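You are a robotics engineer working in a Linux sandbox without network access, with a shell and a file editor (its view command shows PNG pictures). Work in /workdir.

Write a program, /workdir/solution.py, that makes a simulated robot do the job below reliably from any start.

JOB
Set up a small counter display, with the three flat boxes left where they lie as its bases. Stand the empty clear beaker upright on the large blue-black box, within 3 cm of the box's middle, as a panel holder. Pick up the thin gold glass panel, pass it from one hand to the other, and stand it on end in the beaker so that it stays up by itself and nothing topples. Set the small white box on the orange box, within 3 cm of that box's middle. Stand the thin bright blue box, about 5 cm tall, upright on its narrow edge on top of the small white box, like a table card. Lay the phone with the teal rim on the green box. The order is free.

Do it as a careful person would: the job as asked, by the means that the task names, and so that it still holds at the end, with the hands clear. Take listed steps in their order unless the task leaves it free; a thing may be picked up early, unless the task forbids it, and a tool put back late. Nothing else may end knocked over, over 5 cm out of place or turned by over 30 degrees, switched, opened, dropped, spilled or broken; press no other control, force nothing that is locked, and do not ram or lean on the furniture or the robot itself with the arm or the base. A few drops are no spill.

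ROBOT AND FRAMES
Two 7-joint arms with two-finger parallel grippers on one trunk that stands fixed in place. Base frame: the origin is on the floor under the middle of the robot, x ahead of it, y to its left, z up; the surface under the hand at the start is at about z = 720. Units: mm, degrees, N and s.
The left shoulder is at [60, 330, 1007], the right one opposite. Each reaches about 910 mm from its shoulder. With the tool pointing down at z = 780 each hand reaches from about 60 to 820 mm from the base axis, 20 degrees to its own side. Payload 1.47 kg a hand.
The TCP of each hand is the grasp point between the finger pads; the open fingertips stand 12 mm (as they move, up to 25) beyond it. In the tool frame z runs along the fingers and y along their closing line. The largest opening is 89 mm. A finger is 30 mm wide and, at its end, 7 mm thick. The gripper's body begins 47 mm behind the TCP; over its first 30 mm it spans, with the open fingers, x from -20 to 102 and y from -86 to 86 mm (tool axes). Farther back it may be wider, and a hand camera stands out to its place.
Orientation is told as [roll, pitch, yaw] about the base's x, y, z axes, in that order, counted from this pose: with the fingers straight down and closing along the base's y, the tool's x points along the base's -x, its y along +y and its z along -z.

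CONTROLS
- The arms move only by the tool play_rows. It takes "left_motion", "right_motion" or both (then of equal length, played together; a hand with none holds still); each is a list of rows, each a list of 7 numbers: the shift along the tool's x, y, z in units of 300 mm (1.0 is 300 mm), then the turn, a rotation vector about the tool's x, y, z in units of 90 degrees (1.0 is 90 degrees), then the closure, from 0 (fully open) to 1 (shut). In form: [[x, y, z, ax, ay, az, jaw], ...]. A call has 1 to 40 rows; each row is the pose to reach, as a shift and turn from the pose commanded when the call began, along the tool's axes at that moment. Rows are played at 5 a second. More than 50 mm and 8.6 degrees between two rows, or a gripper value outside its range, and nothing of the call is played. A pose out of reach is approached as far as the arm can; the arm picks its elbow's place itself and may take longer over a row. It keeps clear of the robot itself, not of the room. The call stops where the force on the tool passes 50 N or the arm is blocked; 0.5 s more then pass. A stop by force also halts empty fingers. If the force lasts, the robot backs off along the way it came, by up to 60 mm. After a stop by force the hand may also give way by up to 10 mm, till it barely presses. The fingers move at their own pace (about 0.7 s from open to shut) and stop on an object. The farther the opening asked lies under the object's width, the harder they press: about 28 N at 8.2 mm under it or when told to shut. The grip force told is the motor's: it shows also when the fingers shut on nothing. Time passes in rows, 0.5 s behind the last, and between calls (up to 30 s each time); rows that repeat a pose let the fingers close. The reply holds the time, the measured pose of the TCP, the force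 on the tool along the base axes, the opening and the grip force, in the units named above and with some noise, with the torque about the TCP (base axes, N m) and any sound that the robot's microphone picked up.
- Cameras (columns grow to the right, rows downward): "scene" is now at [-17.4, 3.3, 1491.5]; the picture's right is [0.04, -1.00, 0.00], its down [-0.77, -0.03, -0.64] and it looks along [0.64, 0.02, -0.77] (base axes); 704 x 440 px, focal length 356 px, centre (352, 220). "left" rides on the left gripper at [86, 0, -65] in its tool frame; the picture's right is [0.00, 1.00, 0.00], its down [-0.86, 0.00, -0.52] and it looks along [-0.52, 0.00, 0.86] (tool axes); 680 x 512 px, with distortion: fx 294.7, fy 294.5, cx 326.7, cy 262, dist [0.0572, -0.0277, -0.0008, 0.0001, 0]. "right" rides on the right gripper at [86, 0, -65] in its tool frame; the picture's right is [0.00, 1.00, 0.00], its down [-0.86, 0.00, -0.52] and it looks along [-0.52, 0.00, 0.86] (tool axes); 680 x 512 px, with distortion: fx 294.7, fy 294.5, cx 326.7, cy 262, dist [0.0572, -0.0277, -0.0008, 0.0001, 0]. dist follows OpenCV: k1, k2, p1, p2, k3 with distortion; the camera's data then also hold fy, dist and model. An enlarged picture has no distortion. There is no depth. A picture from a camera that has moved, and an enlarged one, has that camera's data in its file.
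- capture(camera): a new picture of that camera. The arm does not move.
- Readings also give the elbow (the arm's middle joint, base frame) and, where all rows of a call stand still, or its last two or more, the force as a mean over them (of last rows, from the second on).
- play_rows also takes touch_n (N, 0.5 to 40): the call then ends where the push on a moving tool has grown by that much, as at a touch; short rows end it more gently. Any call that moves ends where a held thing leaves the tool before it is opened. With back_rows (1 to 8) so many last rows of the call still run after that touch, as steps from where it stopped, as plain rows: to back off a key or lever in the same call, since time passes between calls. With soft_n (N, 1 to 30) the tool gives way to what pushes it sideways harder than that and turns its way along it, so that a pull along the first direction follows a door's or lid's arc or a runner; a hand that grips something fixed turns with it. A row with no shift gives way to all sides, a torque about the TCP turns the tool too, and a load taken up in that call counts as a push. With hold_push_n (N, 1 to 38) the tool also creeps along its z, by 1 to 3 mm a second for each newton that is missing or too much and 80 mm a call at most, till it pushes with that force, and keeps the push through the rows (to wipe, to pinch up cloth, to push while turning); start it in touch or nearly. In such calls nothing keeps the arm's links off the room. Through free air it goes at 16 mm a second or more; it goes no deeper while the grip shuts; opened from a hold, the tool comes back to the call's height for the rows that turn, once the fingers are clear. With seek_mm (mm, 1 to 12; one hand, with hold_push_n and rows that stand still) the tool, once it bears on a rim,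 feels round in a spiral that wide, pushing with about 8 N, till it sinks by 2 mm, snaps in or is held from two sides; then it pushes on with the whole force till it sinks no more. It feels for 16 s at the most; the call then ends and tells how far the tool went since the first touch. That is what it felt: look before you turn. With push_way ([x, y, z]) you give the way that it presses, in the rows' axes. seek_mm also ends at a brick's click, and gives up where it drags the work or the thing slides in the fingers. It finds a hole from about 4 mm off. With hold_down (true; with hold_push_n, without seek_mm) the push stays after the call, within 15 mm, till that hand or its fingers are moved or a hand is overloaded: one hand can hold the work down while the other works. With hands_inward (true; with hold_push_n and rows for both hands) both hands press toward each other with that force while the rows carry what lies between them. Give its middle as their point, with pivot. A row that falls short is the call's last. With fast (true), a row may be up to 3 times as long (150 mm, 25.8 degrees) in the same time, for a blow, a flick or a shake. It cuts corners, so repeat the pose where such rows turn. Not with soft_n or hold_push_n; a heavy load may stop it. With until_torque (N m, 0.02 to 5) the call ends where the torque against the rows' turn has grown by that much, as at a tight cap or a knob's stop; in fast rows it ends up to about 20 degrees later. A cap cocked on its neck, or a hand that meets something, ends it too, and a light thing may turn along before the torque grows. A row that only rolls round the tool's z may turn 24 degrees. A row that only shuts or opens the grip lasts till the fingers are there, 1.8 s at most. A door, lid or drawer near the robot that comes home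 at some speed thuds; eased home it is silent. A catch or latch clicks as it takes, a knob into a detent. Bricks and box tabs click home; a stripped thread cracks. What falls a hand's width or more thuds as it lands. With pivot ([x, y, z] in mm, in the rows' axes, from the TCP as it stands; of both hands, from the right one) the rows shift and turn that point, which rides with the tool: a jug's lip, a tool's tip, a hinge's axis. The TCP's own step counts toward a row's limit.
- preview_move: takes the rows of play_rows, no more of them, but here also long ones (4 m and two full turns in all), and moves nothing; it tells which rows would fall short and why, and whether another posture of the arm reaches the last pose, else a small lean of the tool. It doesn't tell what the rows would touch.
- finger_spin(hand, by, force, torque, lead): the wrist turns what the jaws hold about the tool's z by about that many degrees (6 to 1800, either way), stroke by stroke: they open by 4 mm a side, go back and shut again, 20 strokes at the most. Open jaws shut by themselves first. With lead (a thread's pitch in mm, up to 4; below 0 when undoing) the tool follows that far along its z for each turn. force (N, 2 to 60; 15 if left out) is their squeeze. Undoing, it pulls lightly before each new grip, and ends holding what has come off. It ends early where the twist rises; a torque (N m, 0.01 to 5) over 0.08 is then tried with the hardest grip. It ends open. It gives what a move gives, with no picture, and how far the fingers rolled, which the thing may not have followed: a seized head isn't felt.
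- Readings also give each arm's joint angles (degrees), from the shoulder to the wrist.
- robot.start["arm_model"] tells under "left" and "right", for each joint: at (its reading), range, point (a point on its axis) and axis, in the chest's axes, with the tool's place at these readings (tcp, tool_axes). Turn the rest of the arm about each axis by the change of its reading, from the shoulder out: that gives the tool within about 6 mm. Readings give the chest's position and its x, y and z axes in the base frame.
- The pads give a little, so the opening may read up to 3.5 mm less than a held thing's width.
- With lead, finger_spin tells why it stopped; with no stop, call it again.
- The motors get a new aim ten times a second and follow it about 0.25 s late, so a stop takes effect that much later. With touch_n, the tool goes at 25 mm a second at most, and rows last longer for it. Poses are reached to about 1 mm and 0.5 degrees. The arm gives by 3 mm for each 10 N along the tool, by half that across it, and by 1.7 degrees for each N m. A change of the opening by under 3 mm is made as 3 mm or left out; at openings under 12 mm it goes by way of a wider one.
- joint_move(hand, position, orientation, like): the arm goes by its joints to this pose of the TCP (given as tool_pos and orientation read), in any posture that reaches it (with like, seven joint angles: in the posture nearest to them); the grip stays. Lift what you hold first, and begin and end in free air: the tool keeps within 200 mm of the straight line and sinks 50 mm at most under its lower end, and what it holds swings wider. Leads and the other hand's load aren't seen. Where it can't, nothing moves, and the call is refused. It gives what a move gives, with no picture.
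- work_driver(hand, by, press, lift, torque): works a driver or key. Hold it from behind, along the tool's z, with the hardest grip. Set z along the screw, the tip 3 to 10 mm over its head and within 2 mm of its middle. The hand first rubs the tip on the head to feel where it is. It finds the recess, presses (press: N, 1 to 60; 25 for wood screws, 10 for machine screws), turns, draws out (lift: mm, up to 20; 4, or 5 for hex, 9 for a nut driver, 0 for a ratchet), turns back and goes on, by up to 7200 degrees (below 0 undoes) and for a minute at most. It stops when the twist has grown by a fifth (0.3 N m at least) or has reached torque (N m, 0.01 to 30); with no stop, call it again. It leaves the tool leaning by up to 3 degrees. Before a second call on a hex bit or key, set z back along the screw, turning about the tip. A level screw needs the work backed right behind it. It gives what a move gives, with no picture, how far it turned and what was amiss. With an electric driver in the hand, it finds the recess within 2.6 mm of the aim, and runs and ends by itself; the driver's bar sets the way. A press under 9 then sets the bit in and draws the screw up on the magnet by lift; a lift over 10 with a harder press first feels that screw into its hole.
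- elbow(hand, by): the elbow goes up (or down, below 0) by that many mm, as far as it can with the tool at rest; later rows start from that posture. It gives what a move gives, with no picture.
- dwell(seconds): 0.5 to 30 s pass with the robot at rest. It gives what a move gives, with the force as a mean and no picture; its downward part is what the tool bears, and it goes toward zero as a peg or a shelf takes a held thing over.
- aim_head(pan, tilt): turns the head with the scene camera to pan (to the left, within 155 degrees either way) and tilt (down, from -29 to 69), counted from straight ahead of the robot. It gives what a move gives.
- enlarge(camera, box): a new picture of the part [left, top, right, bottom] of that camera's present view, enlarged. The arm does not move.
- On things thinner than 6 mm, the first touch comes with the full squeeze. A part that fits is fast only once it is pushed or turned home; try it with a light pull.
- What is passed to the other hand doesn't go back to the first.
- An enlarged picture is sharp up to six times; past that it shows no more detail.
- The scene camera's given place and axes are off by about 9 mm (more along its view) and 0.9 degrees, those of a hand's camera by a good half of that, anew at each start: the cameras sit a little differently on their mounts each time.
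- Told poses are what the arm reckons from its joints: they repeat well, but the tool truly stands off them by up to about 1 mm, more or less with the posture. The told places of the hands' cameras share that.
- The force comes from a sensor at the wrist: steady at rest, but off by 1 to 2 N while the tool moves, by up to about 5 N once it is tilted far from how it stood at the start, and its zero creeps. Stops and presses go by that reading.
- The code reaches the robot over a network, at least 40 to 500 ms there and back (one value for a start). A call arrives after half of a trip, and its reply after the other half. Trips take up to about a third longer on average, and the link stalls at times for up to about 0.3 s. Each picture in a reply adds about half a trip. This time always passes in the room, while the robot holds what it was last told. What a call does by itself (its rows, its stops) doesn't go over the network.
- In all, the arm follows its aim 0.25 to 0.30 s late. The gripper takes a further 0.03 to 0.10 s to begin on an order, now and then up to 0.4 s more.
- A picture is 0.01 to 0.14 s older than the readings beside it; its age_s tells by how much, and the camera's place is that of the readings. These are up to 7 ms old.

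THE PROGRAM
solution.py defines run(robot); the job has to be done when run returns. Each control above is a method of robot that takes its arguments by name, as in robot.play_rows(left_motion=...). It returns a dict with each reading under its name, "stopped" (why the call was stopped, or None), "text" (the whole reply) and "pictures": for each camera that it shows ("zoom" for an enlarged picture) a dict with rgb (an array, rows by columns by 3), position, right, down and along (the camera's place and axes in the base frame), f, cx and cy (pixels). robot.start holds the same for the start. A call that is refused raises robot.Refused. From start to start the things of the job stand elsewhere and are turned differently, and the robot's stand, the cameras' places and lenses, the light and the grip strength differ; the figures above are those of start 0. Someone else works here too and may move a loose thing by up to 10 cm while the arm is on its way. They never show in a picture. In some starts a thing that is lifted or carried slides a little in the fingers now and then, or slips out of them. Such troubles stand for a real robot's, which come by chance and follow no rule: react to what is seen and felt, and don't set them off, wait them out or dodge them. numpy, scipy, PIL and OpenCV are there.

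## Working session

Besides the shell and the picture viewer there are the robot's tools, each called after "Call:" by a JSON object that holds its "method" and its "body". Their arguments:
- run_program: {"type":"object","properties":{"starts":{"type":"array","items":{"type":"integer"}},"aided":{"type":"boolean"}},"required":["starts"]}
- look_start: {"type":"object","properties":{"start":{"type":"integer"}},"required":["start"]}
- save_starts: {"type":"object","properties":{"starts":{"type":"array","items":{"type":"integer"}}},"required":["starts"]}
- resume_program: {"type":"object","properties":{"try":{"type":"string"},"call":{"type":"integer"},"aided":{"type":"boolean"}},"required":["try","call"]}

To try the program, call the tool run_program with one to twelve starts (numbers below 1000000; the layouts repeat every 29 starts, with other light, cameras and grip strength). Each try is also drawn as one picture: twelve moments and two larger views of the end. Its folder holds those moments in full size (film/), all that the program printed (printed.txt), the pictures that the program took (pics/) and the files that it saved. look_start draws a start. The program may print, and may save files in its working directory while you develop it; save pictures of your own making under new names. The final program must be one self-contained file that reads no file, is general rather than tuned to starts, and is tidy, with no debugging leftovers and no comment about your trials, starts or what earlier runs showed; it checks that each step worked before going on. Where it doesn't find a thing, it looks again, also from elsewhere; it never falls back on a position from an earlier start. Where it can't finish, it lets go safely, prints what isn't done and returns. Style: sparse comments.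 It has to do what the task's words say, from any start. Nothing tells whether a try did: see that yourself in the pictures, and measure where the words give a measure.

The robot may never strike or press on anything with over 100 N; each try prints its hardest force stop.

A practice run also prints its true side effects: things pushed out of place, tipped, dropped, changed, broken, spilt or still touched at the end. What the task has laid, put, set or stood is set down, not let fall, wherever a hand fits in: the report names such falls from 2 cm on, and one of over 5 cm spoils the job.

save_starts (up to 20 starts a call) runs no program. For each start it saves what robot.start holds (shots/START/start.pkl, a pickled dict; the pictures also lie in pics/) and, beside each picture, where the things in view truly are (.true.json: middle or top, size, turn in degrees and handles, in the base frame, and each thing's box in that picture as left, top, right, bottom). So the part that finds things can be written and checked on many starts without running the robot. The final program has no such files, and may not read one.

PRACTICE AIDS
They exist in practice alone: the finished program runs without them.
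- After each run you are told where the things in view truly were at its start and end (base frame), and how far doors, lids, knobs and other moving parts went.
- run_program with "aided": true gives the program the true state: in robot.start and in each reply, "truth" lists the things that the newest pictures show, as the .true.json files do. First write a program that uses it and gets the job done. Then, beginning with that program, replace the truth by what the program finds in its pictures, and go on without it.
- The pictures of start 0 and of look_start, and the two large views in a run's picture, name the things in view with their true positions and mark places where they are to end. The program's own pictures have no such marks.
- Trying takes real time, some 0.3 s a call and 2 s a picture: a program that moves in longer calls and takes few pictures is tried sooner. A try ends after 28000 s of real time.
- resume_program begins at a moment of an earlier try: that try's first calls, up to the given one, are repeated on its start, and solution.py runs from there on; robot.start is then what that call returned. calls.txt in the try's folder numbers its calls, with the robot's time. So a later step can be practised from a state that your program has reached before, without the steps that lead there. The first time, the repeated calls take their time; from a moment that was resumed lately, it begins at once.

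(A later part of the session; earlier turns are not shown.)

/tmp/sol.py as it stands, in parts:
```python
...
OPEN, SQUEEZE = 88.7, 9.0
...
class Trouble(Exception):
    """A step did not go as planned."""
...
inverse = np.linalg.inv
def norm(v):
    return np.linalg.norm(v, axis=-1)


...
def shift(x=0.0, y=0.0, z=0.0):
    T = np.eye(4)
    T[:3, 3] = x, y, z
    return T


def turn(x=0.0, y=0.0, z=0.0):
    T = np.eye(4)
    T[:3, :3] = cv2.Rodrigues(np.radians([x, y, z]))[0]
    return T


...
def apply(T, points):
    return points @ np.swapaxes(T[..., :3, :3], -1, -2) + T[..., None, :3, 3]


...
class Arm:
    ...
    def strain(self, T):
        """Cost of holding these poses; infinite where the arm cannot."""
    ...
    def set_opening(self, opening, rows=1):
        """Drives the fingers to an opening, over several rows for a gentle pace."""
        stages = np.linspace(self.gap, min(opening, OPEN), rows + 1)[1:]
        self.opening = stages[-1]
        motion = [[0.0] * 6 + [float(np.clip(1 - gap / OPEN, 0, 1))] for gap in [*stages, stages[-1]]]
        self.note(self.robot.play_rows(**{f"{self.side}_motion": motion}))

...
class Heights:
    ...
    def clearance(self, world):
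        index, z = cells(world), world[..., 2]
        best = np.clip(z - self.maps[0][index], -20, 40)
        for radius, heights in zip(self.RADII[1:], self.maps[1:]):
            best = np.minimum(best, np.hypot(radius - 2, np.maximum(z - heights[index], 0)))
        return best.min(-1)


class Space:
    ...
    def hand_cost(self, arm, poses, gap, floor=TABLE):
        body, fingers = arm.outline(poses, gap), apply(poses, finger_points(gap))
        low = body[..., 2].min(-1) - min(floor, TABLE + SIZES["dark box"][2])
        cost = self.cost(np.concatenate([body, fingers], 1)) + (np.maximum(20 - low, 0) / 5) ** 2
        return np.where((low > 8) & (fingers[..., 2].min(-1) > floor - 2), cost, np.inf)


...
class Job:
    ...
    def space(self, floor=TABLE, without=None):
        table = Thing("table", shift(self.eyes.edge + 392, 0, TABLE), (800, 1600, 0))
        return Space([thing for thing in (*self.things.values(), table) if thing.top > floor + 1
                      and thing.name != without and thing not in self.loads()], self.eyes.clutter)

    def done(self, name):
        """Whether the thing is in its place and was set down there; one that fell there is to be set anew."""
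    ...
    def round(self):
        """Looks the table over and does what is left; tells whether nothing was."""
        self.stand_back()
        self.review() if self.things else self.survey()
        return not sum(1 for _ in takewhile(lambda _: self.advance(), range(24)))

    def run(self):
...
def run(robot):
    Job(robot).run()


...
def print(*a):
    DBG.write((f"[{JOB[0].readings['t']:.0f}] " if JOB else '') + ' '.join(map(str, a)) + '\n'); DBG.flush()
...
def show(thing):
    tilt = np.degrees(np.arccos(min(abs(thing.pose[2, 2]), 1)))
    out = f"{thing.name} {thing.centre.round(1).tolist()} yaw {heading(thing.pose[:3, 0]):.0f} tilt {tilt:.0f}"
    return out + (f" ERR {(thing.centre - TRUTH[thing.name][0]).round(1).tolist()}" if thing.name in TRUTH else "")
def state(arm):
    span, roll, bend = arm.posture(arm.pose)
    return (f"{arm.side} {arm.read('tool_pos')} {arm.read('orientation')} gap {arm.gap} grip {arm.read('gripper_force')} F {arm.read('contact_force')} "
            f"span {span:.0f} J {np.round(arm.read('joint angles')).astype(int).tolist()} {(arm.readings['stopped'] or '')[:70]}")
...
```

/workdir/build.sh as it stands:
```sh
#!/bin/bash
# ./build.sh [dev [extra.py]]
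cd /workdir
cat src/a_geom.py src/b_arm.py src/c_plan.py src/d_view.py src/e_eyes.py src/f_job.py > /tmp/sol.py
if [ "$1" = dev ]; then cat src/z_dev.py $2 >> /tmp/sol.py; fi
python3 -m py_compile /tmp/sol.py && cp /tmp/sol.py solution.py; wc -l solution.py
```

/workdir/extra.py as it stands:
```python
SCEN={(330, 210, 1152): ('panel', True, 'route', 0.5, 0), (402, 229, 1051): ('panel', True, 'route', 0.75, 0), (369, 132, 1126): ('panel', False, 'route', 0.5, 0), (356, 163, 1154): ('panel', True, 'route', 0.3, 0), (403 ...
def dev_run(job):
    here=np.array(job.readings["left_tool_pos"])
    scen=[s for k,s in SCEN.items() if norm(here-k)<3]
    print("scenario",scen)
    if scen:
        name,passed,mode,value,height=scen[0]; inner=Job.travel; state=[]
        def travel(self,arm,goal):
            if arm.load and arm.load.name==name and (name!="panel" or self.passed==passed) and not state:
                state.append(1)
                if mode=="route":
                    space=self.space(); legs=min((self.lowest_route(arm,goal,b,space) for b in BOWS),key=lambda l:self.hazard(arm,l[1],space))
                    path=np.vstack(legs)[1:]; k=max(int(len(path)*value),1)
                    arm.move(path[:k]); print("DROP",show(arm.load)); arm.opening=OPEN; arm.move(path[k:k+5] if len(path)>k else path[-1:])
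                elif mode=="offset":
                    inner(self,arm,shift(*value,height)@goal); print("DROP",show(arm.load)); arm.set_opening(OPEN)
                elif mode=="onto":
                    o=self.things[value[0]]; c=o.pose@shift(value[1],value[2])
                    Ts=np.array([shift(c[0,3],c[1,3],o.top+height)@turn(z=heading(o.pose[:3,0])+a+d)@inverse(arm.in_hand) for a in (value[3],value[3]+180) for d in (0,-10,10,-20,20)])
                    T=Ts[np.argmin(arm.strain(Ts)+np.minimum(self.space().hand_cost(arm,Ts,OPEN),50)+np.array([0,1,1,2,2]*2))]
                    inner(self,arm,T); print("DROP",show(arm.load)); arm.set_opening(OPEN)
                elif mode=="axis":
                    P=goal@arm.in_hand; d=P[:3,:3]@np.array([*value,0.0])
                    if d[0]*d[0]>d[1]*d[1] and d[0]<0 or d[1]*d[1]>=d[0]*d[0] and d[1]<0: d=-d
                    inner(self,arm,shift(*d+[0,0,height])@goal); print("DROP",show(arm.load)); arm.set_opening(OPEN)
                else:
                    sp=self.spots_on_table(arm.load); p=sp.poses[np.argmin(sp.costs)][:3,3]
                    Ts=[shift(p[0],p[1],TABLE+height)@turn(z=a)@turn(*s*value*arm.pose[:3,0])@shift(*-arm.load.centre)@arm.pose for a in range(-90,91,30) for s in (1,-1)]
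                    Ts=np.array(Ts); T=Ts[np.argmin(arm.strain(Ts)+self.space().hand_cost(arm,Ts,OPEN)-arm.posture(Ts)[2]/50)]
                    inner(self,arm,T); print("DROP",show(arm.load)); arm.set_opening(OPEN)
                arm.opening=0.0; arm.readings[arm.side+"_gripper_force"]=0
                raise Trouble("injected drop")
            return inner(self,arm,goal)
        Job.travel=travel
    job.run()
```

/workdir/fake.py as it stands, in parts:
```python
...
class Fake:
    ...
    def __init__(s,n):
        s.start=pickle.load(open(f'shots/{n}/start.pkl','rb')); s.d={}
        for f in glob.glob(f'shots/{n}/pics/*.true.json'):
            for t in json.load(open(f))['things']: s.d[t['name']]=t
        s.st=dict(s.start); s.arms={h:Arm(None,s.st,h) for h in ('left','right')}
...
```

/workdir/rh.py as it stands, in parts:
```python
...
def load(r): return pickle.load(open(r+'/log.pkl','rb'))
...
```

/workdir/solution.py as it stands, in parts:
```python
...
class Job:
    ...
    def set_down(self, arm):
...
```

```bash
cd /workdir && ls shots | tr '\n' ' '; cat > mkinject2.py <<'E'
import pickle,sys
S=eval(sys.argv[1])
keys={tuple(round(v) for v in pickle.load(open(f'shots/{n}/start.pkl','rb'))['left_tool_pos']):s for n,s in S.items()}
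open('extra.py','w').write('SCEN='+repr(keys)+'''
def dev_run(job):
    here=np.array(job.readings["left_tool_pos"])
    scen=[s for k,s in SCEN.items() if norm(here-k)<3][0]
    print("scenario",scen)
    if "aside" in scen:
        aim=Job.aim_panel
        Job.aim_panel=lambda self,arm: aim(self,arm)@shift(z=scen["aside"])
    if "wait" in scen:
        bars=Job.bars_others
        Job.bars_others=lambda self,panel: bars(self,panel) or not self.done("phone")
    inner=Job.travel; state=[]
    def travel(self,arm,goal):
        name=arm.load and arm.load.name
        if name in scen and not state:
            state.append(1)
            if name=="phone":
                x,y,yaw=scen[name]
                Ts=np.array([shift(x,y,z)@turn(z=yaw+a+d)@inverse(arm.in_hand) for z in (735,750,770,790,810,830,850) for a in (0,180) for d in (0,-10,10,-20,20)])
                sp=self.space(); skin=apply(Ts@arm.in_hand,arm.load.skin)
                c=arm.strain(Ts)+sp.hand_cost(arm,Ts,OPEN)+np.where(sp.known.clearance(skin)>0,0,np.inf)+np.array([0,3,3,6,6]*14)+Ts[:,2,3]/10
                T=Ts[np.argmin(c)]; print("cost",c.min())
                if not np.isfinite(c.min()): return inner(self,arm,goal)
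            else:
                T=shift(*scen[name])@goal
            inner(self,arm,T); print("DROP",show(arm.load)); arm.set_opening(OPEN)
            arm.opening=0.0; arm.readings[arm.side+"_gripper_force"]=0
            raise Trouble("injected drop")
        return inner(self,arm,goal)
    Job.travel=travel
    job.run()
''')
E
python3 mkinject2.py "{0:dict(aside=7,wait=1),7:dict(aside=-7,wait=1),10:dict(aside=5,wait=1),14:dict(aside=-5,wait=1),23:dict(aside=9),16:dict(aside=-6,wait=1),9:dict(phone=(775,-15,117)),2:dict(phone=(743,50,-52)),38:dict(phone=(785,0,100)),3:dict(beaker=(0,0,-20),aside=-8),13:dict(beaker=(10,30,-15),aside=6),17:dict(beaker=(-5,-35,-25))}" && ./build.sh dev extra.py; timeout 400 python3 - <<'E' | cut -c1-160
import t_bs,glob,numpy as np
from multiprocessing import Pool
runs=sorted(r[:-8] for r in glob.glob('runs/01[789]*/log.pkl'))
with Pool(2) as p: R=sum(p.map(t_bs.one,runs,1),[])
good=[r for r in R if 0<=r[5]<8]; print(len(R),len(good))
for r in R:
    if r not in good: print(*r)
E
```

```text
0 1 10 11 12 13 14 15 16 17 18 19 2 20 21 22 23 24 25 26 27 28 29 3 30 31 32 33 34 35 36 37 38 39 4 5 6 7 8 9 1696 solution.py
35 35
```

Call:
{"method": "run_program", "body": {"starts": [0,7,10,14,23,16,9,2,38,3,13,17], "aided": true}}

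```text
start 0: the program ran to its end; ended at 295 s after 146 calls; force stops 0; side effects: none; picture: runs/032_start0/film.png
truly, at the start (base frame, mm): clear water beaker middle [490.0, -150.0, 778.0], turned 90.0 degrees; screen box middle [503.0, 10.0, 737.0], turned -29.0 degrees; gold glass back middle [730.0, -50.0, 816.0], turned 90.0 degrees; wipes box middle [650.0, 269.0, 733.0], turned -74.0 degrees; back cover box middle [433.0, 334.0, 732.0], turned 25.0 degrees; blue flux box middle [604.0, 388.0, 745.0], turned -52.0 degrees; teal phone middle [735.0, 63.0, 724.0], turned -99.0 degrees; battery box middle [514.0, -360.0, 731.0], turned 20.0 degrees
truly, at the end (base frame, mm): clear water beaker middle [497.0, 10.0, 813.0], turned 106.0 degrees; screen box middle [503.0, 10.0, 737.0], turned -29.0 degrees; gold glass back middle [496.0, 10.0, 857.0], turned 49.0 degrees; wipes box middle [433.0, 335.0, 758.0], turned -64.0 degrees; back cover box middle [433.0, 334.0, 732.0], turned 25.0 degrees; blue flux box middle [432.0, 336.0, 796.0], turned -64.0 degrees; teal phone middle [517.0, -360.0, 746.0], turned -157.0 degrees; battery box middle [514.0, -360.0, 731.0], turned 20.0 degrees; red phone middle [500.0, 600.0, 724.0], turned 90.0 degrees; charge key middle [666.0, -575.0, 742.0], slid to -0.0 (shut 0.0, open 2.0)
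truly, parts that move: charge key slides from 0 (shut) to 2 (open) mm: -0 at the start, -0 to -0 on the way, -0 at the end; new phone battery pull tab turns from -9 (shut) to 180 (open) degrees: -9 at the start, -9 to -9 on the way, -9 at the end; ports drawer slides from 0 (shut) to 105 (open) mm: 0 at the start, 0 to 0 on the way, 0 at the end; brackets drawer slides from 0 (shut) to 105 (open) mm: 0 at the start, 0 to 0 on the way, 0 at the end; new phone battery lead turns from -10 (shut) to 170 (open) degrees: -0.1 at the start, -0.1 to -0.1 on the way, -0.1 at the end; alcohol pump dish slides from 0 (shut) to 4 (open) mm: -0 at the start, -0 to -0 on the way, -0 at the end; flat phone battery lead turns from -10 (shut) to 170 (open) degrees: -0.1 at the start, -0.1 to -0.1 on the way, -0.1 at the end; scrap drawer slides from 0 (shut) to 105 (open) mm: 0 at the start, 0 to 0 on the way, 0 at the end

start 7: the program ran to its end; ended at 337 s after 152 calls; force stops 0; side effects: none; picture: runs/032_start7/film.png
truly, at the start (base frame, mm): clear water beaker middle [540.0, -150.0, 778.0], turned 90.0 degrees; screen box middle [573.0, 64.0, 737.0], turned -34.0 degrees; gold glass back middle [780.0, -50.0, 816.0], turned 90.0 degrees; wipes box middle [724.0, 221.0, 733.0], turned -80.0 degrees; back cover box middle [557.0, 361.0, 732.0], turned -174.0 degrees; blue flux box middle [670.0, 397.0, 745.0], turned -27.0 degrees; teal phone middle [809.0, 98.0, 724.0], turned 18.0 degrees; battery box middle [519.0, -333.0, 731.0], turned -171.0 degrees
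truly, at the end (base frame, mm): clear water beaker middle [568.0, 59.0, 813.0], turned 55.0 degrees; screen box middle [573.0, 64.0, 737.0], turned -35.0 degrees; gold glass back middle [568.0, 60.0, 857.0], turned 177.0 degrees; wipes box middle [557.0, 362.0, 758.0], turned -174.0 degrees; back cover box middle [557.0, 361.0, 732.0], turned -174.0 degrees; blue flux box middle [559.0, 363.0, 796.0], turned -174.0 degrees; teal phone middle [516.0, -336.0, 746.0], turned -6.0 degrees; battery box middle [519.0, -333.0, 731.0], turned -171.0 degrees; red phone middle [550.0, 600.0, 724.0], turned 90.0 degrees
truly, parts that move: new phone battery pull tab turns from -9 (shut) to 180 (open) degrees: -9 at the start, -9 to -9 on the way, -9 at the end; ports drawer slides from 0 (shut) to 105 (open) mm: 0 at the start, 0 to 0 on the way, 0 at the end; charge key slides from 0 (shut) to 2 (open) mm: -0 at the start, -0 to -0 on the way, -0 at the end; alcohol pump dish slides from 0 (shut) to 4 (open) mm: -0 at the start, -0 to -0 on the way, -0 at the end; flat phone battery lead turns from -10 (shut) to 170 (open) degrees: -0.1 at the start, -0.1 to -0.1 on the way, -0.1 at the end; brackets drawer slides from 0 (shut) to 105 (open) mm: 0 at the start, 0 to 0 on the way, 0 at the end; scrap drawer slides from 0 (shut) to 105 (open) mm: 0 at the start, 0 to 0 on the way, 0 at the end; trays drawer slides from 0 (shut) to 105 (open) mm: 0 at the start, 0 to 0 on the way, 0 at the end

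start 10: the program ran to its end; ended at 340 s after 148 calls; force stops 0; side effects: none; picture: runs/032_start10/film.png
truly, at the start (base frame, mm): clear water beaker middle [540.0, -250.0, 778.0], turned 90.0 degrees; screen box middle [540.0, -75.0, 737.0], turned 143.0 degrees; gold glass back middle [780.0, -150.0, 816.0], turned 90.0 degrees; wipes box middle [700.0, 115.0, 733.0], turned -94.0 degrees; back cover box middle [486.0, 150.0, 732.0], turned -174.0 degrees; blue flux box middle [713.0, 318.0, 745.0], turned 84.0 degrees; teal phone middle [721.0, -19.0, 724.0], turned 164.0 degrees; battery box middle [570.0, -375.0, 731.0], turned -103.0 degrees
truly, at the end (base frame, mm): clear water beaker middle [543.0, -72.0, 813.0], turned 52.0 degrees; screen box middle [540.0, -75.0, 737.0], turned 143.0 degrees; gold glass back middle [544.0, -72.0, 857.0], turned 82.0 degrees; wipes box middle [487.0, 151.0, 758.0], turned 96.0 degrees; back cover box middle [486.0, 150.0, 732.0], turned -174.0 degrees; blue flux box middle [487.0, 150.0, 796.0], turned 6.0 degrees; teal phone middle [571.0, -375.0, 746.0], turned -103.0 degrees; battery box middle [570.0, -375.0, 731.0], turned -103.0 degrees; red phone middle [550.0, 500.0, 724.0], turned 90.0 degrees
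truly, parts that move: new phone battery pull tab turns from -9 (shut) to 180 (open) degrees: -9 at the start, -9 to -9 on the way, -9 at the end; ports drawer slides from 0 (shut) to 105 (open) mm: 0 at the start, 0 to 0 on the way, 0 at the end; brackets drawer slides from 0 (shut) to 105 (open) mm: 0 at the start, 0 to 0 on the way, 0 at the end; scrap drawer slides from 0 (shut) to 105 (open) mm: 0 at the start, 0 to 0 on the way, 0 at the end; alcohol pump dish slides from 0 (shut) to 4 (open) mm: -0 at the start, -0 to -0 on the way, -0 at the end; new phone battery lead turns from -10 (shut) to 170 (open) degrees: -0.1 at the start, -0.1 to -0.1 on the way, -0.1 at the end; cameras drawer slides from 0 (shut) to 105 (open) mm: 0 at the start, 0 to 0 on the way, 0 at the end; trays drawer slides from 0 (shut) to 105 (open) mm: 0 at the start, 0 to 0 on the way, 0 at the end

start 14: the program ran to its end; ended at 377 s after 163 calls; force stops 0; side effects: none; picture: runs/032_start14/film.png
truly, at the start (base frame, mm): clear water beaker middle [490.0, -150.0, 778.0], turned 90.0 degrees; screen box middle [441.0, 135.0, 737.0], turned -65.0 degrees; gold glass back middle [730.0, -50.0, 816.0], turned 90.0 degrees; wipes box middle [690.0, 186.0, 733.0], turned -5.0 degrees; back cover box middle [435.0, 302.0, 732.0], turned -86.0 degrees; blue flux box middle [619.0, 384.0, 745.0], turned -164.0 degrees; teal phone middle [675.0, 54.0, 724.0], turned -98.0 degrees; battery box middle [462.0, -293.0, 731.0], turned -59.0 degrees
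truly, at the end (base frame, mm): clear water beaker middle [439.0, 134.0, 813.0], turned 116.0 degrees; screen box middle [441.0, 135.0, 737.0], turned -65.0 degrees; gold glass back middle [440.0, 134.0, 857.0], turned 14.0 degrees; wipes box middle [434.0, 303.0, 758.0], turned -86.0 degrees; back cover box middle [435.0, 302.0, 732.0], turned -86.0 degrees; blue flux box middle [434.0, 304.0, 796.0], turned -86.0 degrees; teal phone middle [464.0, -292.0, 746.0], turned 121.0 degrees; battery box middle [462.0, -293.0, 731.0], turned -59.0 degrees; red phone middle [500.0, 600.0, 724.0], turned 90.0 degrees; charge key middle [666.0, -575.0, 742.0], slid to -0.0 (shut 0.0, open 2.0)
truly, parts that move: charge key slides from 0 (shut) to 2 (open) mm: -0 at the start, -0 to -0 on the way, -0 at the end; new phone battery pull tab turns from -9 (shut) to 180 (open) degrees: -9 at the start, -9 to -9 on the way, -9 at the end; ports drawer slides from 0 (shut) to 105 (open) mm: 0 at the start, 0 to 0 on the way, 0 at the end; brackets drawer slides from 0 (shut) to 105 (open) mm: 0 at the start, 0 to 0 on the way, 0 at the end; new phone battery lead turns from -10 (shut) to 170 (open) degrees: -0.1 at the start, -0.1 to -0.1 on the way, -0.1 at the end; alcohol pump dish slides from 0 (shut) to 4 (open) mm: -0 at the start, -0 to -0 on the way, -0 at the end; flat phone battery lead turns from -10 (shut) to 170 (open) degrees: -0.1 at the start, -0.1 to -0.1 on the way, -0.1 at the end; old phone battery pull tab turns from -9 (shut) to 180 (open) degrees: -9 at the start, -9 to -9 on the way, -9 at the end

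start 23: the program ran to its end; ended at 282 s after 136 calls; force stops 0; side effects: none; picture: runs/032_start23/film.png
truly, at the start (base frame, mm): clear water beaker middle [390.0, -200.0, 778.0], turned 90.0 degrees; screen box middle [331.0, -16.0, 737.0], turned -172.0 degrees; gold glass back middle [630.0, -100.0, 816.0], turned 90.0 degrees; wipes box middle [563.0, 210.0, 733.0], turned 32.0 degrees; back cover box middle [414.0, 280.0, 732.0], turned -177.0 degrees; blue flux box middle [551.0, 339.0, 745.0], turned -71.0 degrees; teal phone middle [680.0, 59.0, 724.0], turned -175.0 degrees; battery box middle [406.0, -394.0, 731.0], turned 153.0 degrees
truly, at the end (base frame, mm): clear water beaker middle [337.0, -16.0, 813.0], turned 97.0 degrees; screen box middle [331.0, -16.0, 737.0], turned -173.0 degrees; gold glass back middle [342.0, -15.0, 857.0], turned 7.0 degrees; wipes box middle [412.0, 280.0, 758.0], turned 93.0 degrees; back cover box middle [414.0, 280.0, 732.0], turned -177.0 degrees; blue flux box middle [413.0, 280.0, 796.0], turned -87.0 degrees; teal phone middle [408.0, -396.0, 746.0], turned -27.0 degrees; battery box middle [406.0, -394.0, 731.0], turned 153.0 degrees; red phone middle [400.0, 550.0, 724.0], turned 90.0 degrees; charge key middle [566.0, -625.0, 742.0], slid to -0.0 (shut 0.0, open 2.0); battery charger middle [605.0, -580.0, 732.0], turned -90.0 degrees; blue circuit board middle [590.0, 610.0, 721.0], turned 102.0 degrees; gold phone middle [605.0, -350.0, 723.0], turned -180.0 degrees
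truly, parts that move: charge key slides from 0 (shut) to 2 (open) mm: -0 at the start, -0 to -0 on the way, -0 at the end; new phone battery pull tab turns from -9 (shut) to 180 (open) degrees: -9 at the start, -9 to -9 on the way, -9 at the end; ports drawer slides from 0 (shut) to 105 (open) mm: 0 at the start, 0 to 0 on the way, 0 at the end; brackets drawer slides from 0 (shut) to 105 (open) mm: 0 at the start, 0 to 0 on the way, 0 at the end; scrap drawer slides from 0 (shut) to 105 (open) mm: 0 at the start, 0 to 0 on the way, 0 at the end; new phone battery lead turns from -10 (shut) to 170 (open) degrees: -0.1 at the start, -0.1 to -0.1 on the way, -0.1 at the end; cameras drawer slides from 0 (shut) to 105 (open) mm: 0 at the start, 0 to 0 on the way, 0 at the end; alcohol pump dish slides from 0 (shut) to 4 (open) mm: -0 at the start, -0 to -0 on the way, -0 at the end

start 16: the program ran to its end; ended at 302 s after 149 calls; force stops 0; side effects: none; picture: runs/032_start16/film.png
truly, at the start (base frame, mm): clear water beaker middle [540.0, -150.0, 778.0], turned 90.0 degrees; screen box middle [479.0, 69.0, 737.0], turned -1.0 degrees; gold glass back middle [780.0, -50.0, 816.0], turned 90.0 degrees; wipes box middle [614.0, 196.0, 733.0], turned 49.0 degrees; back cover box middle [469.0, 281.0, 732.0], turned -176.0 degrees; blue flux box middle [610.0, 306.0, 745.0], turned 86.0 degrees; teal phone middle [659.0, -69.0, 724.0], turned -171.0 degrees; battery box middle [587.0, -350.0, 731.0], turned 103.0 degrees
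truly, at the end (base frame, mm): clear water beaker middle [477.0, 63.0, 813.0], turned 88.0 degrees; screen box middle [479.0, 69.0, 737.0], turned -1.0 degrees; gold glass back middle [477.0, 64.0, 857.0], turned -153.0 degrees; wipes box middle [469.0, 282.0, 758.0], turned 3.0 degrees; back cover box middle [469.0, 281.0, 732.0], turned -176.0 degrees; blue flux box middle [470.0, 283.0, 796.0], turned 93.0 degrees; teal phone middle [585.0, -349.0, 746.0], turned 103.0 degrees; battery box middle [587.0, -350.0, 731.0], turned 103.0 degrees; red phone middle [550.0, 600.0, 724.0], turned 90.0 degrees
truly, parts that move: new phone battery pull tab turns from -9 (shut) to 180 (open) degrees: -9 at the start, -9 to -9 on the way, -9 at the end; ports drawer slides from 0 (shut) to 105 (open) mm: 0 at the start, 0 to 0 on the way, 0 at the end; charge key slides from 0 (shut) to 2 (open) mm: -0 at the start, -0 to -0 on the way, -0 at the end; alcohol pump dish slides from 0 (shut) to 4 (open) mm: -0 at the start, -0 to -0 on the way, -0 at the end; brackets drawer slides from 0 (shut) to 105 (open) mm: 0 at the start, 0 to 0 on the way, 0 at the end; scrap drawer slides from 0 (shut) to 105 (open) mm: 0 at the start, 0 to 0 on the way, 0 at the end

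start 9: the program ran to its end; ended at 448 s after 193 calls; force stops 0; side effects: none; picture: runs/032_start9/film.png
truly, at the start (base frame, mm): clear water beaker middle [540.0, -200.0, 778.0], turned 90.0 degrees; screen box middle [560.0, 41.0, 737.0], turned -22.0 degrees; gold glass back middle [780.0, -100.0, 816.0], turned 90.0 degrees; wipes box middle [822.0, 222.0, 733.0], turned 90.0 degrees; back cover box middle [554.0, 262.0, 732.0], turned 135.0 degrees; blue flux box middle [732.0, 354.0, 745.0], turned -17.0 degrees; teal phone middle [753.0, 97.0, 724.0], turned 142.0 degrees; battery box middle [518.0, -372.0, 731.0], turned -125.0 degrees
truly, at the end (base frame, mm): clear water beaker middle [562.0, 41.0, 813.0], turned 111.0 degrees; screen box middle [560.0, 41.0, 737.0], turned -22.0 degrees; gold glass back middle [895.0, -96.0, 721.0], turned 151.0 degrees; wipes box middle [553.0, 261.0, 758.0], turned -45.0 degrees; back cover box middle [554.0, 262.0, 732.0], turned 135.0 degrees; blue flux box middle [554.0, 261.0, 796.0], turned -45.0 degrees; teal phone middle [519.0, -374.0, 746.0], turned -154.0 degrees; battery box middle [518.0, -372.0, 731.0], turned -125.0 degrees; red phone middle [550.0, 550.0, 724.0], turned 90.0 degrees
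truly, parts that move: new phone battery pull tab turns from -9 (shut) to 180 (open) degrees: -9 at the start, -9 to -9 on the way, -9 at the end; ports drawer slides from 0 (shut) to 105 (open) mm: 0 at the start, 0 to 0 on the way, 0 at the end; brackets drawer slides from 0 (shut) to 105 (open) mm: 0 at the start, 0 to 0 on the way, 0 at the end; alcohol pump dish slides from 0 (shut) to 4 (open) mm: -0 at the start, -0 to -0 on the way, -0 at the end; charge key slides from 0 (shut) to 2 (open) mm: -0 at the start, -0 to -0 on the way, -0 at the end; new phone battery lead turns from -10 (shut) to 170 (open) degrees: -0.1 at the start, -0.1 to -0.1 on the way, -0.1 at the end; scrap drawer slides from 0 (shut) to 105 (open) mm: 0 at the start, 0 to 0 on the way, 0 at the end; old phone battery pull tab turns from -9 (shut) to 180 (open) degrees: -9 at the start, -9 to -9 on the way, -9 at the end

start 2: the program ran to its end; ended at 505 s after 206 calls; force stops 0; side effects: none; picture: runs/032_start2/film.png
truly, at the start (base frame, mm): clear water beaker middle [540.0, -150.0, 778.0], turned 90.0 degrees; screen box middle [506.0, 92.0, 737.0], turned -5.0 degrees; gold glass back middle [780.0, -50.0, 816.0], turned 90.0 degrees; wipes box middle [703.0, 278.0, 733.0], turned 86.0 degrees; back cover box middle [466.0, 325.0, 732.0], turned -9.0 degrees; blue flux box middle [694.0, 353.0, 745.0], turned 140.0 degrees; teal phone middle [734.0, 124.0, 724.0], turned -70.0 degrees; battery box middle [484.0, -303.0, 731.0], turned -132.0 degrees
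truly, at the end (base frame, mm): clear water beaker middle [506.0, 93.0, 813.0], turned 84.0 degrees; screen box middle [506.0, 92.0, 737.0], turned -5.0 degrees; gold glass back middle [506.0, 93.0, 857.0], turned -131.0 degrees; wipes box middle [463.0, 327.0, 758.0], turned 171.0 degrees; back cover box middle [466.0, 325.0, 732.0], turned -9.0 degrees; blue flux box middle [464.0, 329.0, 796.0], turned 81.0 degrees; teal phone middle [485.0, -303.0, 746.0], turned -132.0 degrees; battery box middle [484.0, -303.0, 731.0], turned -132.0 degrees; red phone middle [550.0, 600.0, 724.0], turned 90.0 degrees
truly, parts that move: new phone battery pull tab turns from -9 (shut) to 180 (open) degrees: -9 at the start, -9 to -9 on the way, -9 at the end; ports drawer slides from 0 (shut) to 105 (open) mm: 0 at the start, 0 to 0 on the way, 0 at the end; charge key slides from 0 (shut) to 2 (open) mm: -0 at the start, -0 to -0 on the way, -0 at the end; alcohol pump dish slides from 0 (shut) to 4 (open) mm: -0 at the start, -0 to -0 on the way, -0 at the end; brackets drawer slides from 0 (shut) to 105 (open) mm: 0 at the start, 0 to 0 on the way, 0 at the end; scrap drawer slides from 0 (shut) to 105 (open) mm: 0 at the start, 0 to 0 on the way, 0 at the end; new phone battery lead turns from -10 (shut) to 170 (open) degrees: -0.1 at the start, -0.1 to -0.1 on the way, -0.1 at the end; cameras drawer slides from 0 (shut) to 105 (open) mm: 0 at the start, 0 to 0 on the way, 0 at the end

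start 38: the program ran to its end; ended at 620 s after 255 calls; force stops 0; side effects: none; picture: runs/032_start38/film.png
truly, at the start (base frame, mm): clear water beaker middle [540.0, -200.0, 778.0], turned 90.0 degrees; screen box middle [560.0, 41.0, 737.0], turned -22.0 degrees; gold glass back middle [780.0, -100.0, 816.0], turned 90.0 degrees; wipes box middle [822.0, 222.0, 733.0], turned 90.0 degrees; back cover box middle [554.0, 262.0, 732.0], turned 135.0 degrees; blue flux box middle [732.0, 354.0, 745.0], turned -17.0 degrees; teal phone middle [753.0, 97.0, 724.0], turned 142.0 degrees; battery box middle [518.0, -372.0, 731.0], turned -125.0 degrees; cotton bud pot middle [780.0, -100.0, 767.0], turned 90.0 degrees
truly, at the end (base frame, mm): clear water beaker middle [561.0, 41.0, 813.0], turned 67.0 degrees; screen box middle [560.0, 41.0, 737.0], turned -22.0 degrees; gold glass back middle [562.0, 41.0, 857.0], turned -174.0 degrees; wipes box middle [554.0, 261.0, 758.0], turned -45.0 degrees; back cover box middle [554.0, 262.0, 732.0], turned 135.0 degrees; blue flux box middle [553.0, 262.0, 796.0], turned -45.0 degrees; teal phone middle [516.0, -373.0, 746.0], turned -125.0 degrees; battery box middle [518.0, -372.0, 731.0], turned -125.0 degrees; red phone middle [550.0, 550.0, 724.0], turned 90.0 degrees
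truly, parts that move: new phone battery pull tab turns from -9 (shut) to 180 (open) degrees: -9 at the start, -9 to -9 on the way, -9 at the end; ports drawer slides from 0 (shut) to 105 (open) mm: 0 at the start, 0 to 0 on the way, 0 at the end; brackets drawer slides from 0 (shut) to 105 (open) mm: 0 at the start, 0 to 0 on the way, 0 at the end; alcohol pump dish slides from 0 (shut) to 4 (open) mm: -0 at the start, -0 to -0 on the way, -0 at the end; charge key slides from 0 (shut) to 2 (open) mm: -0 at the start, -0 to -0 on the way, -0 at the end; new phone battery lead turns from -10 (shut) to 170 (open) degrees: -0.1 at the start, -0.1 to -0.1 on the way, -0.1 at the end; scrap drawer slides from 0 (shut) to 105 (open) mm: 0 at the start, 0 to 0 on the way, 0 at the end; old phone battery pull tab turns from -9 (shut) to 180 (open) degrees: -9 at the start, -9 to -9 on the way, -9 at the end

start 3: the program ran to its end; ended at 301 s after 135 calls; force stops 0; side effects: none; picture: runs/032_start3/film.png
truly, at the start (base frame, mm): clear water beaker middle [390.0, -200.0, 778.0], turned 90.0 degrees; screen box middle [315.0, 63.0, 737.0], turned -15.0 degrees; gold glass back middle [630.0, -100.0, 816.0], turned 90.0 degrees; wipes box middle [574.0, 235.0, 733.0], turned 143.0 degrees; back cover box middle [395.0, 284.0, 732.0], turned 145.0 degrees; blue flux box middle [623.0, 334.0, 745.0], turned 104.0 degrees; teal phone middle [684.0, 136.0, 724.0], turned 178.0 degrees; battery box middle [436.0, -374.0, 731.0], turned -124.0 degrees; cotton bud pot middle [630.0, -100.0, 767.0], turned 90.0 degrees
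truly, at the end (base frame, mm): clear water beaker middle [321.0, 64.0, 813.0], turned 96.0 degrees; screen box middle [315.0, 63.0, 737.0], turned -15.0 degrees; gold glass back middle [323.0, 65.0, 857.0], turned 11.0 degrees; wipes box middle [394.0, 287.0, 758.0], turned 144.0 degrees; back cover box middle [395.0, 284.0, 732.0], turned 145.0 degrees; blue flux box middle [393.0, 284.0, 796.0], turned 144.0 degrees; teal phone middle [433.0, -375.0, 746.0], turned 40.0 degrees; battery box middle [436.0, -374.0, 731.0], turned -124.0 degrees; red phone middle [400.0, 550.0, 724.0], turned 90.0 degrees; charge key middle [566.0, -625.0, 742.0], slid to -0.0 (shut 0.0, open 2.0); battery charger middle [605.0, -580.0, 732.0], turned -90.0 degrees; blue circuit board middle [590.0, 610.0, 721.0], turned 102.0 degrees; gold phone middle [605.0, -350.0, 723.0], turned -180.0 degrees
truly, parts that move: charge key slides from 0 (shut) to 2 (open) mm: -0 at the start, -0 to -0 on the way, -0 at the end; new phone battery pull tab turns from -9 (shut) to 180 (open) degrees: -9 at the start, -9 to -9 on the way, -9 at the end; ports drawer slides from 0 (shut) to 105 (open) mm: 0 at the start, 0 to 0 on the way, 0 at the end; brackets drawer slides from 0 (shut) to 105 (open) mm: 0 at the start, 0 to 0 on the way, 0 at the end; scrap drawer slides from 0 (shut) to 105 (open) mm: 0 at the start, 0 to 0 on the way, 0 at the end; new phone battery lead turns from -10 (shut) to 170 (open) degrees: -0.1 at the start, -0.1 to -0.1 on the way, -0.1 at the end; cameras drawer slides from 0 (shut) to 105 (open) mm: 0 at the start, 0 to 0 on the way, 0 at the end; alcohol pump dish slides from 0 (shut) to 4 (open) mm: -0 at the start, -0 to -0 on the way, -0 at the end

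start 13: the program ran to its end; ended at 336 s after 177 calls; force stops 0; side effects: none; picture: runs/032_start13/film.png
truly, at the start (base frame, mm): clear water beaker middle [540.0, -100.0, 778.0], turned 90.0 degrees; screen box middle [593.0, 174.0, 737.0], turned 0.0 degrees; gold glass back middle [780.0, 0.0, 816.0], turned 90.0 degrees; wipes box middle [700.0, 290.0, 733.0], turned 90.0 degrees; back cover box middle [449.0, 326.0, 732.0], turned 172.0 degrees; blue flux box middle [613.0, 376.0, 745.0], turned 73.0 degrees; teal phone middle [735.0, 208.0, 724.0], turned 92.0 degrees; battery box middle [473.0, -225.0, 731.0], turned -160.0 degrees
truly, at the end (base frame, mm): clear water beaker middle [592.0, 174.0, 813.0], turned 89.0 degrees; screen box middle [593.0, 174.0, 737.0], turned 0.0 degrees; gold glass back middle [591.0, 173.0, 857.0], turned -124.0 degrees; wipes box middle [448.0, 327.0, 758.0], turned 82.0 degrees; back cover box middle [449.0, 326.0, 732.0], turned 172.0 degrees; blue flux box middle [448.0, 328.0, 796.0], turned 82.0 degrees; teal phone middle [473.0, -226.0, 746.0], turned 20.0 degrees; battery box middle [473.0, -225.0, 731.0], turned -160.0 degrees; red phone middle [550.0, 650.0, 724.0], turned 90.0 degrees
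truly, parts that move: new phone battery pull tab turns from -9 (shut) to 180 (open) degrees: -9 at the start, -9 to -9 on the way, -9 at the end; charge key slides from 0 (shut) to 2 (open) mm: -0 at the start, -0 to -0 on the way, -0 at the end; alcohol pump dish slides from 0 (shut) to 4 (open) mm: -0 at the start, -0 to -0 on the way, -0 at the end; flat phone battery lead turns from -10 (shut) to 170 (open) degrees: -0.1 at the start, -0.1 to -0.1 on the way, -0.1 at the end; swivel cap turns from 0 (shut) to 360 (open) degrees: 0 at the start, 0 to 0 on the way, 0 at the end; ports drawer slides from 0 (shut) to 105 (open) mm: 0 at the start, 0 to 0 on the way, 0 at the end; brackets drawer slides from 0 (shut) to 105 (open) mm: 0 at the start, 0 to 0 on the way, 0 at the end; scrap drawer slides from 0 (shut) to 105 (open) mm: 0 at the start, 0 to 0 on the way, 0 at the end

start 17: the program ran to its end; ended at 390 s after 180 calls; force stops 0; side effects: none; picture: runs/032_start17/film.png
truly, at the start (base frame, mm): clear water beaker middle [540.0, -150.0, 778.0], turned 90.0 degrees; screen box middle [509.0, 7.0, 737.0], turned 62.0 degrees; gold glass back middle [780.0, -50.0, 816.0], turned 90.0 degrees; wipes box middle [632.0, 193.0, 733.0], turned -123.0 degrees; back cover box middle [479.0, 232.0, 732.0], turned 60.0 degrees; blue flux box middle [582.0, 388.0, 745.0], turned -139.0 degrees; teal phone middle [734.0, 252.0, 724.0], turned -17.0 degrees; battery box middle [528.0, -256.0, 731.0], turned 84.0 degrees; cotton bud pot middle [780.0, -50.0, 767.0], turned 90.0 degrees; black circuit board middle [750.0, -165.0, 721.0], turned 82.0 degrees
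truly, at the end (base frame, mm): clear water beaker middle [510.0, 8.0, 813.0], turned 151.0 degrees; screen box middle [509.0, 7.0, 737.0], turned 62.0 degrees; gold glass back middle [510.0, 7.0, 857.0], turned 141.0 degrees; wipes box middle [478.0, 233.0, 758.0], turned -120.0 degrees; back cover box middle [479.0, 232.0, 732.0], turned 60.0 degrees; blue flux box middle [479.0, 234.0, 796.0], turned -120.0 degrees; teal phone middle [528.0, -256.0, 746.0], turned -96.0 degrees; battery box middle [528.0, -256.0, 731.0], turned 84.0 degrees; red phone middle [550.0, 600.0, 724.0], turned 90.0 degrees
truly, parts that move: new phone battery pull tab turns from -9 (shut) to 180 (open) degrees: -9 at the start, -9 to -9 on the way, -9 at the end; ports drawer slides from 0 (shut) to 105 (open) mm: 0 at the start, 0 to 0 on the way, 0 at the end; charge key slides from 0 (shut) to 2 (open) mm: -0 at the start, -0 to -0 on the way, -0 at the end; alcohol pump dish slides from 0 (shut) to 4 (open) mm: -0 at the start, -0 to -0 on the way, -0 at the end; brackets drawer slides from 0 (shut) to 105 (open) mm: 0 at the start, 0 to 0 on the way, 0 at the end; scrap drawer slides from 0 (shut) to 105 (open) mm: 0 at the start, 0 to 0 on the way, 0 at the end; cameras drawer slides from 0 (shut) to 105 (open) mm: 0 at the start, 0 to 0 on the way, 0 at the end; trays drawer slides from 0 (shut) to 105 (open) mm: 0 at the start, 0 to 0 on the way, 0 at the end
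```

```bash
cd /workdir && cp final_027.py solution.py; for s in 0 7 10 14 23 16 3 13 17; do echo "== $s"; grep "scenario\|Setback\|Not \|bars_others True\|< trim\|< seek\|DROP" runs/032_start$s/dbg.txt | cut -c1-130; awk '/> stand_panel/,/let_go/' runs/032_start$s/dbg.txt | grep "feel" | awk '{printf "%s %s %s | ", $4, $8, $NF==""?"":""}'; echo; done
```

```text
== 0
[0] scenario {'aside': 7, 'wait': 1}
[264]    < trim beaker [503.9, 10.5, 812.5] yaw 16 tilt 0 ERR [-0.1, -0.5, -0.5] share [0.22, 0.9] 
False 974.3]  | False 918.3]  | True 910.3]  | 
== 7
[0] scenario {'aside': -7, 'wait': 1}
[308]    < trim beaker [573.0, 64.3, 812.5] yaw -35 tilt 0 ERR [2.0, 0.3, -0.5] share [0.22, 0.72] 
False 976.3]  | False 920.2]  | True 911.7]  | 
== 10
[0] scenario {'aside': 5, 'wait': 1}
[308]    < trim beaker [539.8, -74.9, 812.5] yaw -37 tilt 0 ERR [0.8, 0.1, -0.5] share [0.15, 0.84] 
False 975.3]  | False 919.2]  | True 911.8]  | 
== 14
[0] scenario {'aside': -5, 'wait': 1}
[232] Setback: the phone is no longer between the fingers
[346]    < trim beaker [442.7, 135.2, 812.5] yaw 25 tilt 0 ERR [-0.3, -0.8, -0.5] share [0.2, 0.6] 
False 976.2]  | False 919.1]  | True 911.9]  | 
== 23
[0] scenario {'aside': 9}
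[208]    < trim beaker [330.9, -18.1, 812.5] yaw 8 tilt 0 ERR [-1.1, -1.1, -0.5] share [0.21, 0.73] 
False 982.0]  | False 925.5]  | True 912.5]  | 
== 16
[0] scenario {'aside': -6, 'wait': 1}
[277]    < trim beaker [479.4, 70.4, 812.5] yaw -2 tilt 0 ERR [0.4, 1.4, -0.5] share [0.24, 0.91] 
False 982.9]  | False 927.6]  | True 920.6]  | 
== 3
[0] scenario {'aside': 9}
[254]    < trim beaker [312.0, 65.5, 812.5] yaw -0 tilt 0 ERR [-3.0, 1.5, -0.5] share [0.23, 0.67] 
False 976.5]  | True 941.6]  | True 942.3]  | True 950.1]  | False 919.7]  | True 911.8]  | 
== 13
[0] scenario {'beaker': (10, 30, -15), 'aside': 6}
[83] DROP beaker [601.8, 204.3, 836.8] yaw -0 tilt 0 ERR [61.8, 304.3, 58.8]
[84] Setback: injected drop
[145]   < seek True beaker [600.8, 207.0, 812.5] yaw -0 tilt 0 ERR [-1.2, 1.0, -0.5] cpu 5.5
[309]    < trim beaker [591.9, 179.4, 812.5] yaw -0 tilt 0 ERR [-0.1, 0.4, -0.5] share [0.22, 0.78] 
False 977.4]  | False 920.5]  | True 913.4]  | 
== 17
[0] scenario {'beaker': (-5, -35, -25)}
[96] DROP beaker [504.3, -27.1, 827.5] yaw 62 tilt 0 ERR [-35.7, 122.9, 49.5]
[98] Setback: injected drop
[172]   < seek True beaker [503.3, -28.3, 812.5] yaw 62 tilt 0 ERR [-0.7, 0.7, -0.5] cpu 5.9
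[357]    < trim beaker [509.8, 7.6, 812.5] yaw 62 tilt 0 ERR [0.8, 0.6, -0.5] share [0.26, 0.65] 
False 975.1]  | False 916.6]  | True 910.1]  | 
```

```bash
cd /workdir && for s in 9 2 38; do echo "== $s"; grep "scenario\|Setback\|Not \|bars_others\|< seek\|DROP\|> pick_up\|way_out\|> set_down\|> pass\|> stand\|SOUND" runs/032_start$s/dbg.txt | cut -c1-140; done; grep "truth panel\|truth phone" runs/032_start9/dbg.txt | cut -c1-120
```

```text
== 9
[0] scenario {'phone': (775, -15, 117)}
[65]  > pick_up (call 28 pic 11) beaker right own 0.0 lean 0
[83] Setback: the beaker is not where it was
[158]  > pick_up (call 64 pic 26) beaker left own 0.0 lean 0
[179]  > set_down (call 71 pic 27) beaker left
[205]  > pick_up (call 86 pic 28) phone right own 2.6 lean 30
[234]  > set_down (call 98 pic 30) phone right
[237] DROP phone [774.3, -15.0, 850.6] yaw -63 tilt 0 ERR [21.3, -112.0, 126.6]
[238] Setback: injected drop
[309]   < seek True panel [896.5, -96.6, 721.0] yaw 61 tilt 0 ERR [1.5, -0.6, 0.0] cpu 4.0
[309]   < seek True phone [740.9, -35.8, 724.0] yaw -58 tilt 0 ERR [0.9, -0.8, 0.0] cpu 2.3
[309]  > pick_up (call 132 pic 44) white box left own 0.8 lean 20
[332]  > set_down (call 139 pic 46) white box left
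[348]  > pick_up (call 147 pic 48) blue box left own 0.0 lean 0
[368]  > set_down (call 155 pic 50) blue box left
[381]  > pick_up (call 162 pic 52) phone right own 16.2 lean 10
[413]  > set_down (call 177 pic 54) phone right
[428]   < way_out panel None cpu 4.4
[446]   < way_out panel None cpu 4.3
[446] Not done: the panel is not in its place at the beaker.
== 2
[0] scenario {'phone': (743, 50, -52)}
[64]  > pick_up (call 28 pic 11) beaker right own 0.0 lean 0
[97]  > set_down (call 37 pic 13) beaker right
[124]  > pick_up (call 52 pic 14) phone left own 0.8 lean 20
[149]  > set_down (call 62 pic 16) phone left
[151] DROP phone [743.1, 49.2, 830.4] yaw -52 tilt 0 ERR [9.1, -74.8, 106.4]
[153] Setback: injected drop
[229]   < seek True panel [734.9, 29.3, 730.2] yaw -48 tilt 1 ERR [0.9, 0.3, 1.2] cpu 3.9
[229]   < seek True phone [746.2, 23.9, 724.0] yaw -32 tilt 0 ERR [1.2, 0.9, 0.0] cpu 2.0
[229]  > pick_up (call 97 pic 30) white box left own 0.2 lean 10
[256]  > set_down (call 105 pic 32) white box left
[270]  > pick_up (call 112 pic 34) blue box left own 0.2 lean 10
[285]  > set_down (call 119 pic 36) blue box left
[298]  > pick_up (call 126 pic 38) panel left own 3.3 lean 20
[319]  < bars_others True 
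[319]  > set_down (call 134 pic 39) panel left
[339]   < way_out phone ('left', 14, array([673.,  85., 724.]), (np.float64(94.99999999999999), np.float64(0.0))) cpu 6.2
[372]  > pick_up (call 154 pic 46) phone left own 0.8 lean 20
[394]  > set_down (call 162 pic 47) phone left
[412]  > pick_up (call 170 pic 49) panel left own 0.7 lean 10
[430]  < bars_others False 
[430]  > pass_panel (call 176 pic 50) panel left
[466]  > stand_panel (call 189 pic 53) panel right
== 38
[0] scenario {'phone': (785, 0, 100)}
[64]  > pick_up (call 28 pic 11) beaker right own 0.0 lean 0
[92]  > set_down (call 35 pic 12) beaker right
[120]  > pick_up (call 50 pic 13) phone right own 2.6 lean 30
[138]  > set_down (call 59 pic 15) phone right
[141] DROP phone [786.0, 0.7, 850.8] yaw -80 tilt 0 ERR [33.0, -96.3, 126.8]
[142] Setback: injected drop
[218]   < seek True panel [722.8, -183.0, 721.0] yaw 34 tilt 0 ERR [0.8, -3.0, -2.0] cpu 3.9
[218]   < seek True phone [757.3, -33.8, 724.0] yaw -72 tilt 0 ERR [0.3, -1.8, 0.0] cpu 2.3
[218]  > pick_up (call 95 pic 29) white box left own 0.8 lean 20
[241]  > set_down (call 102 pic 31) white box left
[258]  > pick_up (call 110 pic 33) blue box left own 0.0 lean 0
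[278]  > set_down (call 118 pic 35) blue box left
[291]  > pick_up (call 125 pic 37) phone right own 27.0 lean 10
[331] Setback: the phone slipped out of the right hand
[412]   < seek True phone [768.1, -54.2, 724.0] yaw 87 tilt 0 ERR [0.1, -2.2, 0.0] cpu 2.4
[412]  > pick_up (call 175 pic 53) phone right own 12.3 lean 10
[447]  > set_down (call 188 pic 54) phone right
[466]   < way_out panel ('right', 44, array([ 420., -200.,  721.]), (np.float64(280.7664334066456), np.float64(55.29991375442014))) cpu 2.6
[492]   < way_out panel ('left', 44, array([ 420., -160.,  721.]), (np.float64(38.92292387967584), np.float64(8.468412795615176))) cpu 3.3
[527]  > pick_up (call 218 pic 66) panel left own 1.7 lean 10
[546]  > pass_panel (call 224 pic 67) panel left
[581]  > stand_panel (call 238 pic 70) panel right
[246]       truth panel ([895.0, -96.0, 721.0], 151.0, 0) [720.0, 722.0]
[246]       truth phone ([740.0, -35.0, 724.0], 121.0, 0) [720.0, 728.0]
[418]       truth phone ([519.0, -375.0, 784.0], -154.0, 0) [779.0, 788.0]
[428]       truth phone ([519.0, -374.0, 746.0], -154.0, 0) [742.0, 750.0]
```

```bash
cd /workdir && for s in 0 7 10 14 16; do grep -c "> set_down.*panel" runs/032_start$s/dbg.txt; done | tr '\n' ' '; ./build.sh && diff final_027.py solution.py | cut -c1-170; awk '{ if (length>m) m=length } END {print m}' solution.py; python3 -m pyflakes solution.py 2>&1 | head; grep -n "open(\|pickle\|truth\|time\." solution.py | head; cp solution.py final_033.py; rm -rf src_033; cp -r src src_033; md5sum solution.py
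```

```text
1 1 1 1 1 1559 solution.py
896c896
<             share -= 0.15 * (not unmoved and self.clutter[cells(thing.centre)] > 0)
---
>             share -= 0.15 * (not unmoved and not self.bare[cells(thing.centre)])
911a912,915
>     def trim(self, thing, views):
>         """Corrects a place that is known by touch, as far as the views leave no doubt."""
>         self.fit([thing], views, (8, 5, 3), SLIDING / 10)
> 
918,919c922,930
<         hints = [seated(self.things["beaker"], yaw) for yaw in range(0, 180, 15) if name == "panel" and "beaker" in self.things]
<         return self.find(name, views, rests, floors, (SLIDING, FREE), hints)
---
>         return self.find(name, views, rests, floors, (SLIDING, FREE), self.hints(name))
> 
>     def hints(self, name):
>         """Poses on its base, where glass does not stand out by its colour."""
>         base = self.things.get(GOALS.get(name))
>         if base and name == "beaker":
>             height = (base.size[2] + SIZES[name][2]) / 2
>             return [base.pose @ shift(x, y, height) for x, y in product((-20, 0, 20), range(-60, 61, 20))]
>         return [seated(base, yaw) for yaw in range(0, 180, 15)] if base and name == "panel" else []
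1255c1266,1268
<             return next(((arm, 14, tools) for _, arm, tools, _ in self.short_drags(thing, (0,), 14)), None)
---
>             ways = self.short_drags(thing, (0,), 14)[:12]
>             ways.sort(key=lambda way: way[0] + min(self.plan(Thing(thing.name, way[3]))[0], 40))
>             return next(((arm, 14, tools) for _, arm, tools, _ in ways), None)
1277c1290,1297
<     def next_step(self):
---
>     def bars_others(self, panel):
>         """Whether the panel, once it stood, would keep the hands from a thing that is still due."""
>         self.things["panel"] = Thing("panel", seated(self.things["beaker"], 90))
>         barred = any(not self.plan(thing)[1] for thing in self.due() if thing.name != "panel")
>         self.things["panel"] = panel
>         return barred
> 
>     def next_step(self, things):
1280c1300
<         for thing in self.due():
---
>         for thing in things:
1304c1324
<     def make_room(self):
---
>     def make_room(self, things):
1306c1326
<         for thing in self.due():
---
>         for thing in things:
1451c1471
<             self.eyes.track(beaker, views)
---
>             self.eyes.trim(beaker, views)
1467,1470c1487,1489
<         for twist in (0, 2, -1, 1):
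<             pose = about(seat[:3, 3], turn(z=twist * PITCH / 4)) @ seat
<             goal = pose @ inverse(arm.in_hand)
<             path = [shift(z=8) @ arm.pose, shift(z=arm.pose[2, 3] + 8 - goal[2, 3]) @ goal] if twist else []
---
>         for twist, aside in ((0, 0), (2, 0), (-1, 0), (1, 0), (0, 4), (0, -4)):
>             goal = seat @ turn(y=twist * PITCH / 4) @ shift(z=aside) @ inverse(arm.in_hand)
>             path = [shift(z=8) @ arm.pose, shift(z=arm.pose[2, 3] + 8 - goal[2, 3]) @ goal] if twist or aside else []
1479a1499,1511
>     def fetch(self, things):
>         """Picks up one of the things or drags one into reach. Tells whether it could."""
>         step = self.next_step(things)
>         if step:
>             self.pick_up(*step)
>         return bool(step) or self.make_room(things)
> 
>     def goes_on(self, arm):
>         """Whether the held panel goes on toward its place; if not, it is laid across the beaker for now."""
>         layable = np.isfinite(self.spots_on_base(arm.load).best(arm, arm.in_hand, arm.gap)[0])
>         waits = layable and len(self.tried["panel"]) < 3 and self.bars_others(arm.load)
>         return not waits and np.isfinite(self.panel_cost(arm, arm.in_hand, self.space()))
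> 
1484,1488c1516,1518
<             step = self.next_step()
<             if not step:
<                 return self.make_room()
<             self.pick_up(*step)
<         elif arm.load.name == "panel" and np.isfinite(self.panel_cost(arm, arm.in_hand, self.space())):
---
>             waiting = [thing for thing in self.due() if thing.name == "panel" and thing.foot > self.things["beaker"].top - 5]
>             return self.fetch([thing for thing in self.due() if thing not in waiting]) or self.fetch(waiting)
>         if arm.load.name == "panel" and self.goes_on(arm):
132
python3.13: No module named pyflakes
deb9da655d83967217507b6a4874a186  solution.py
```

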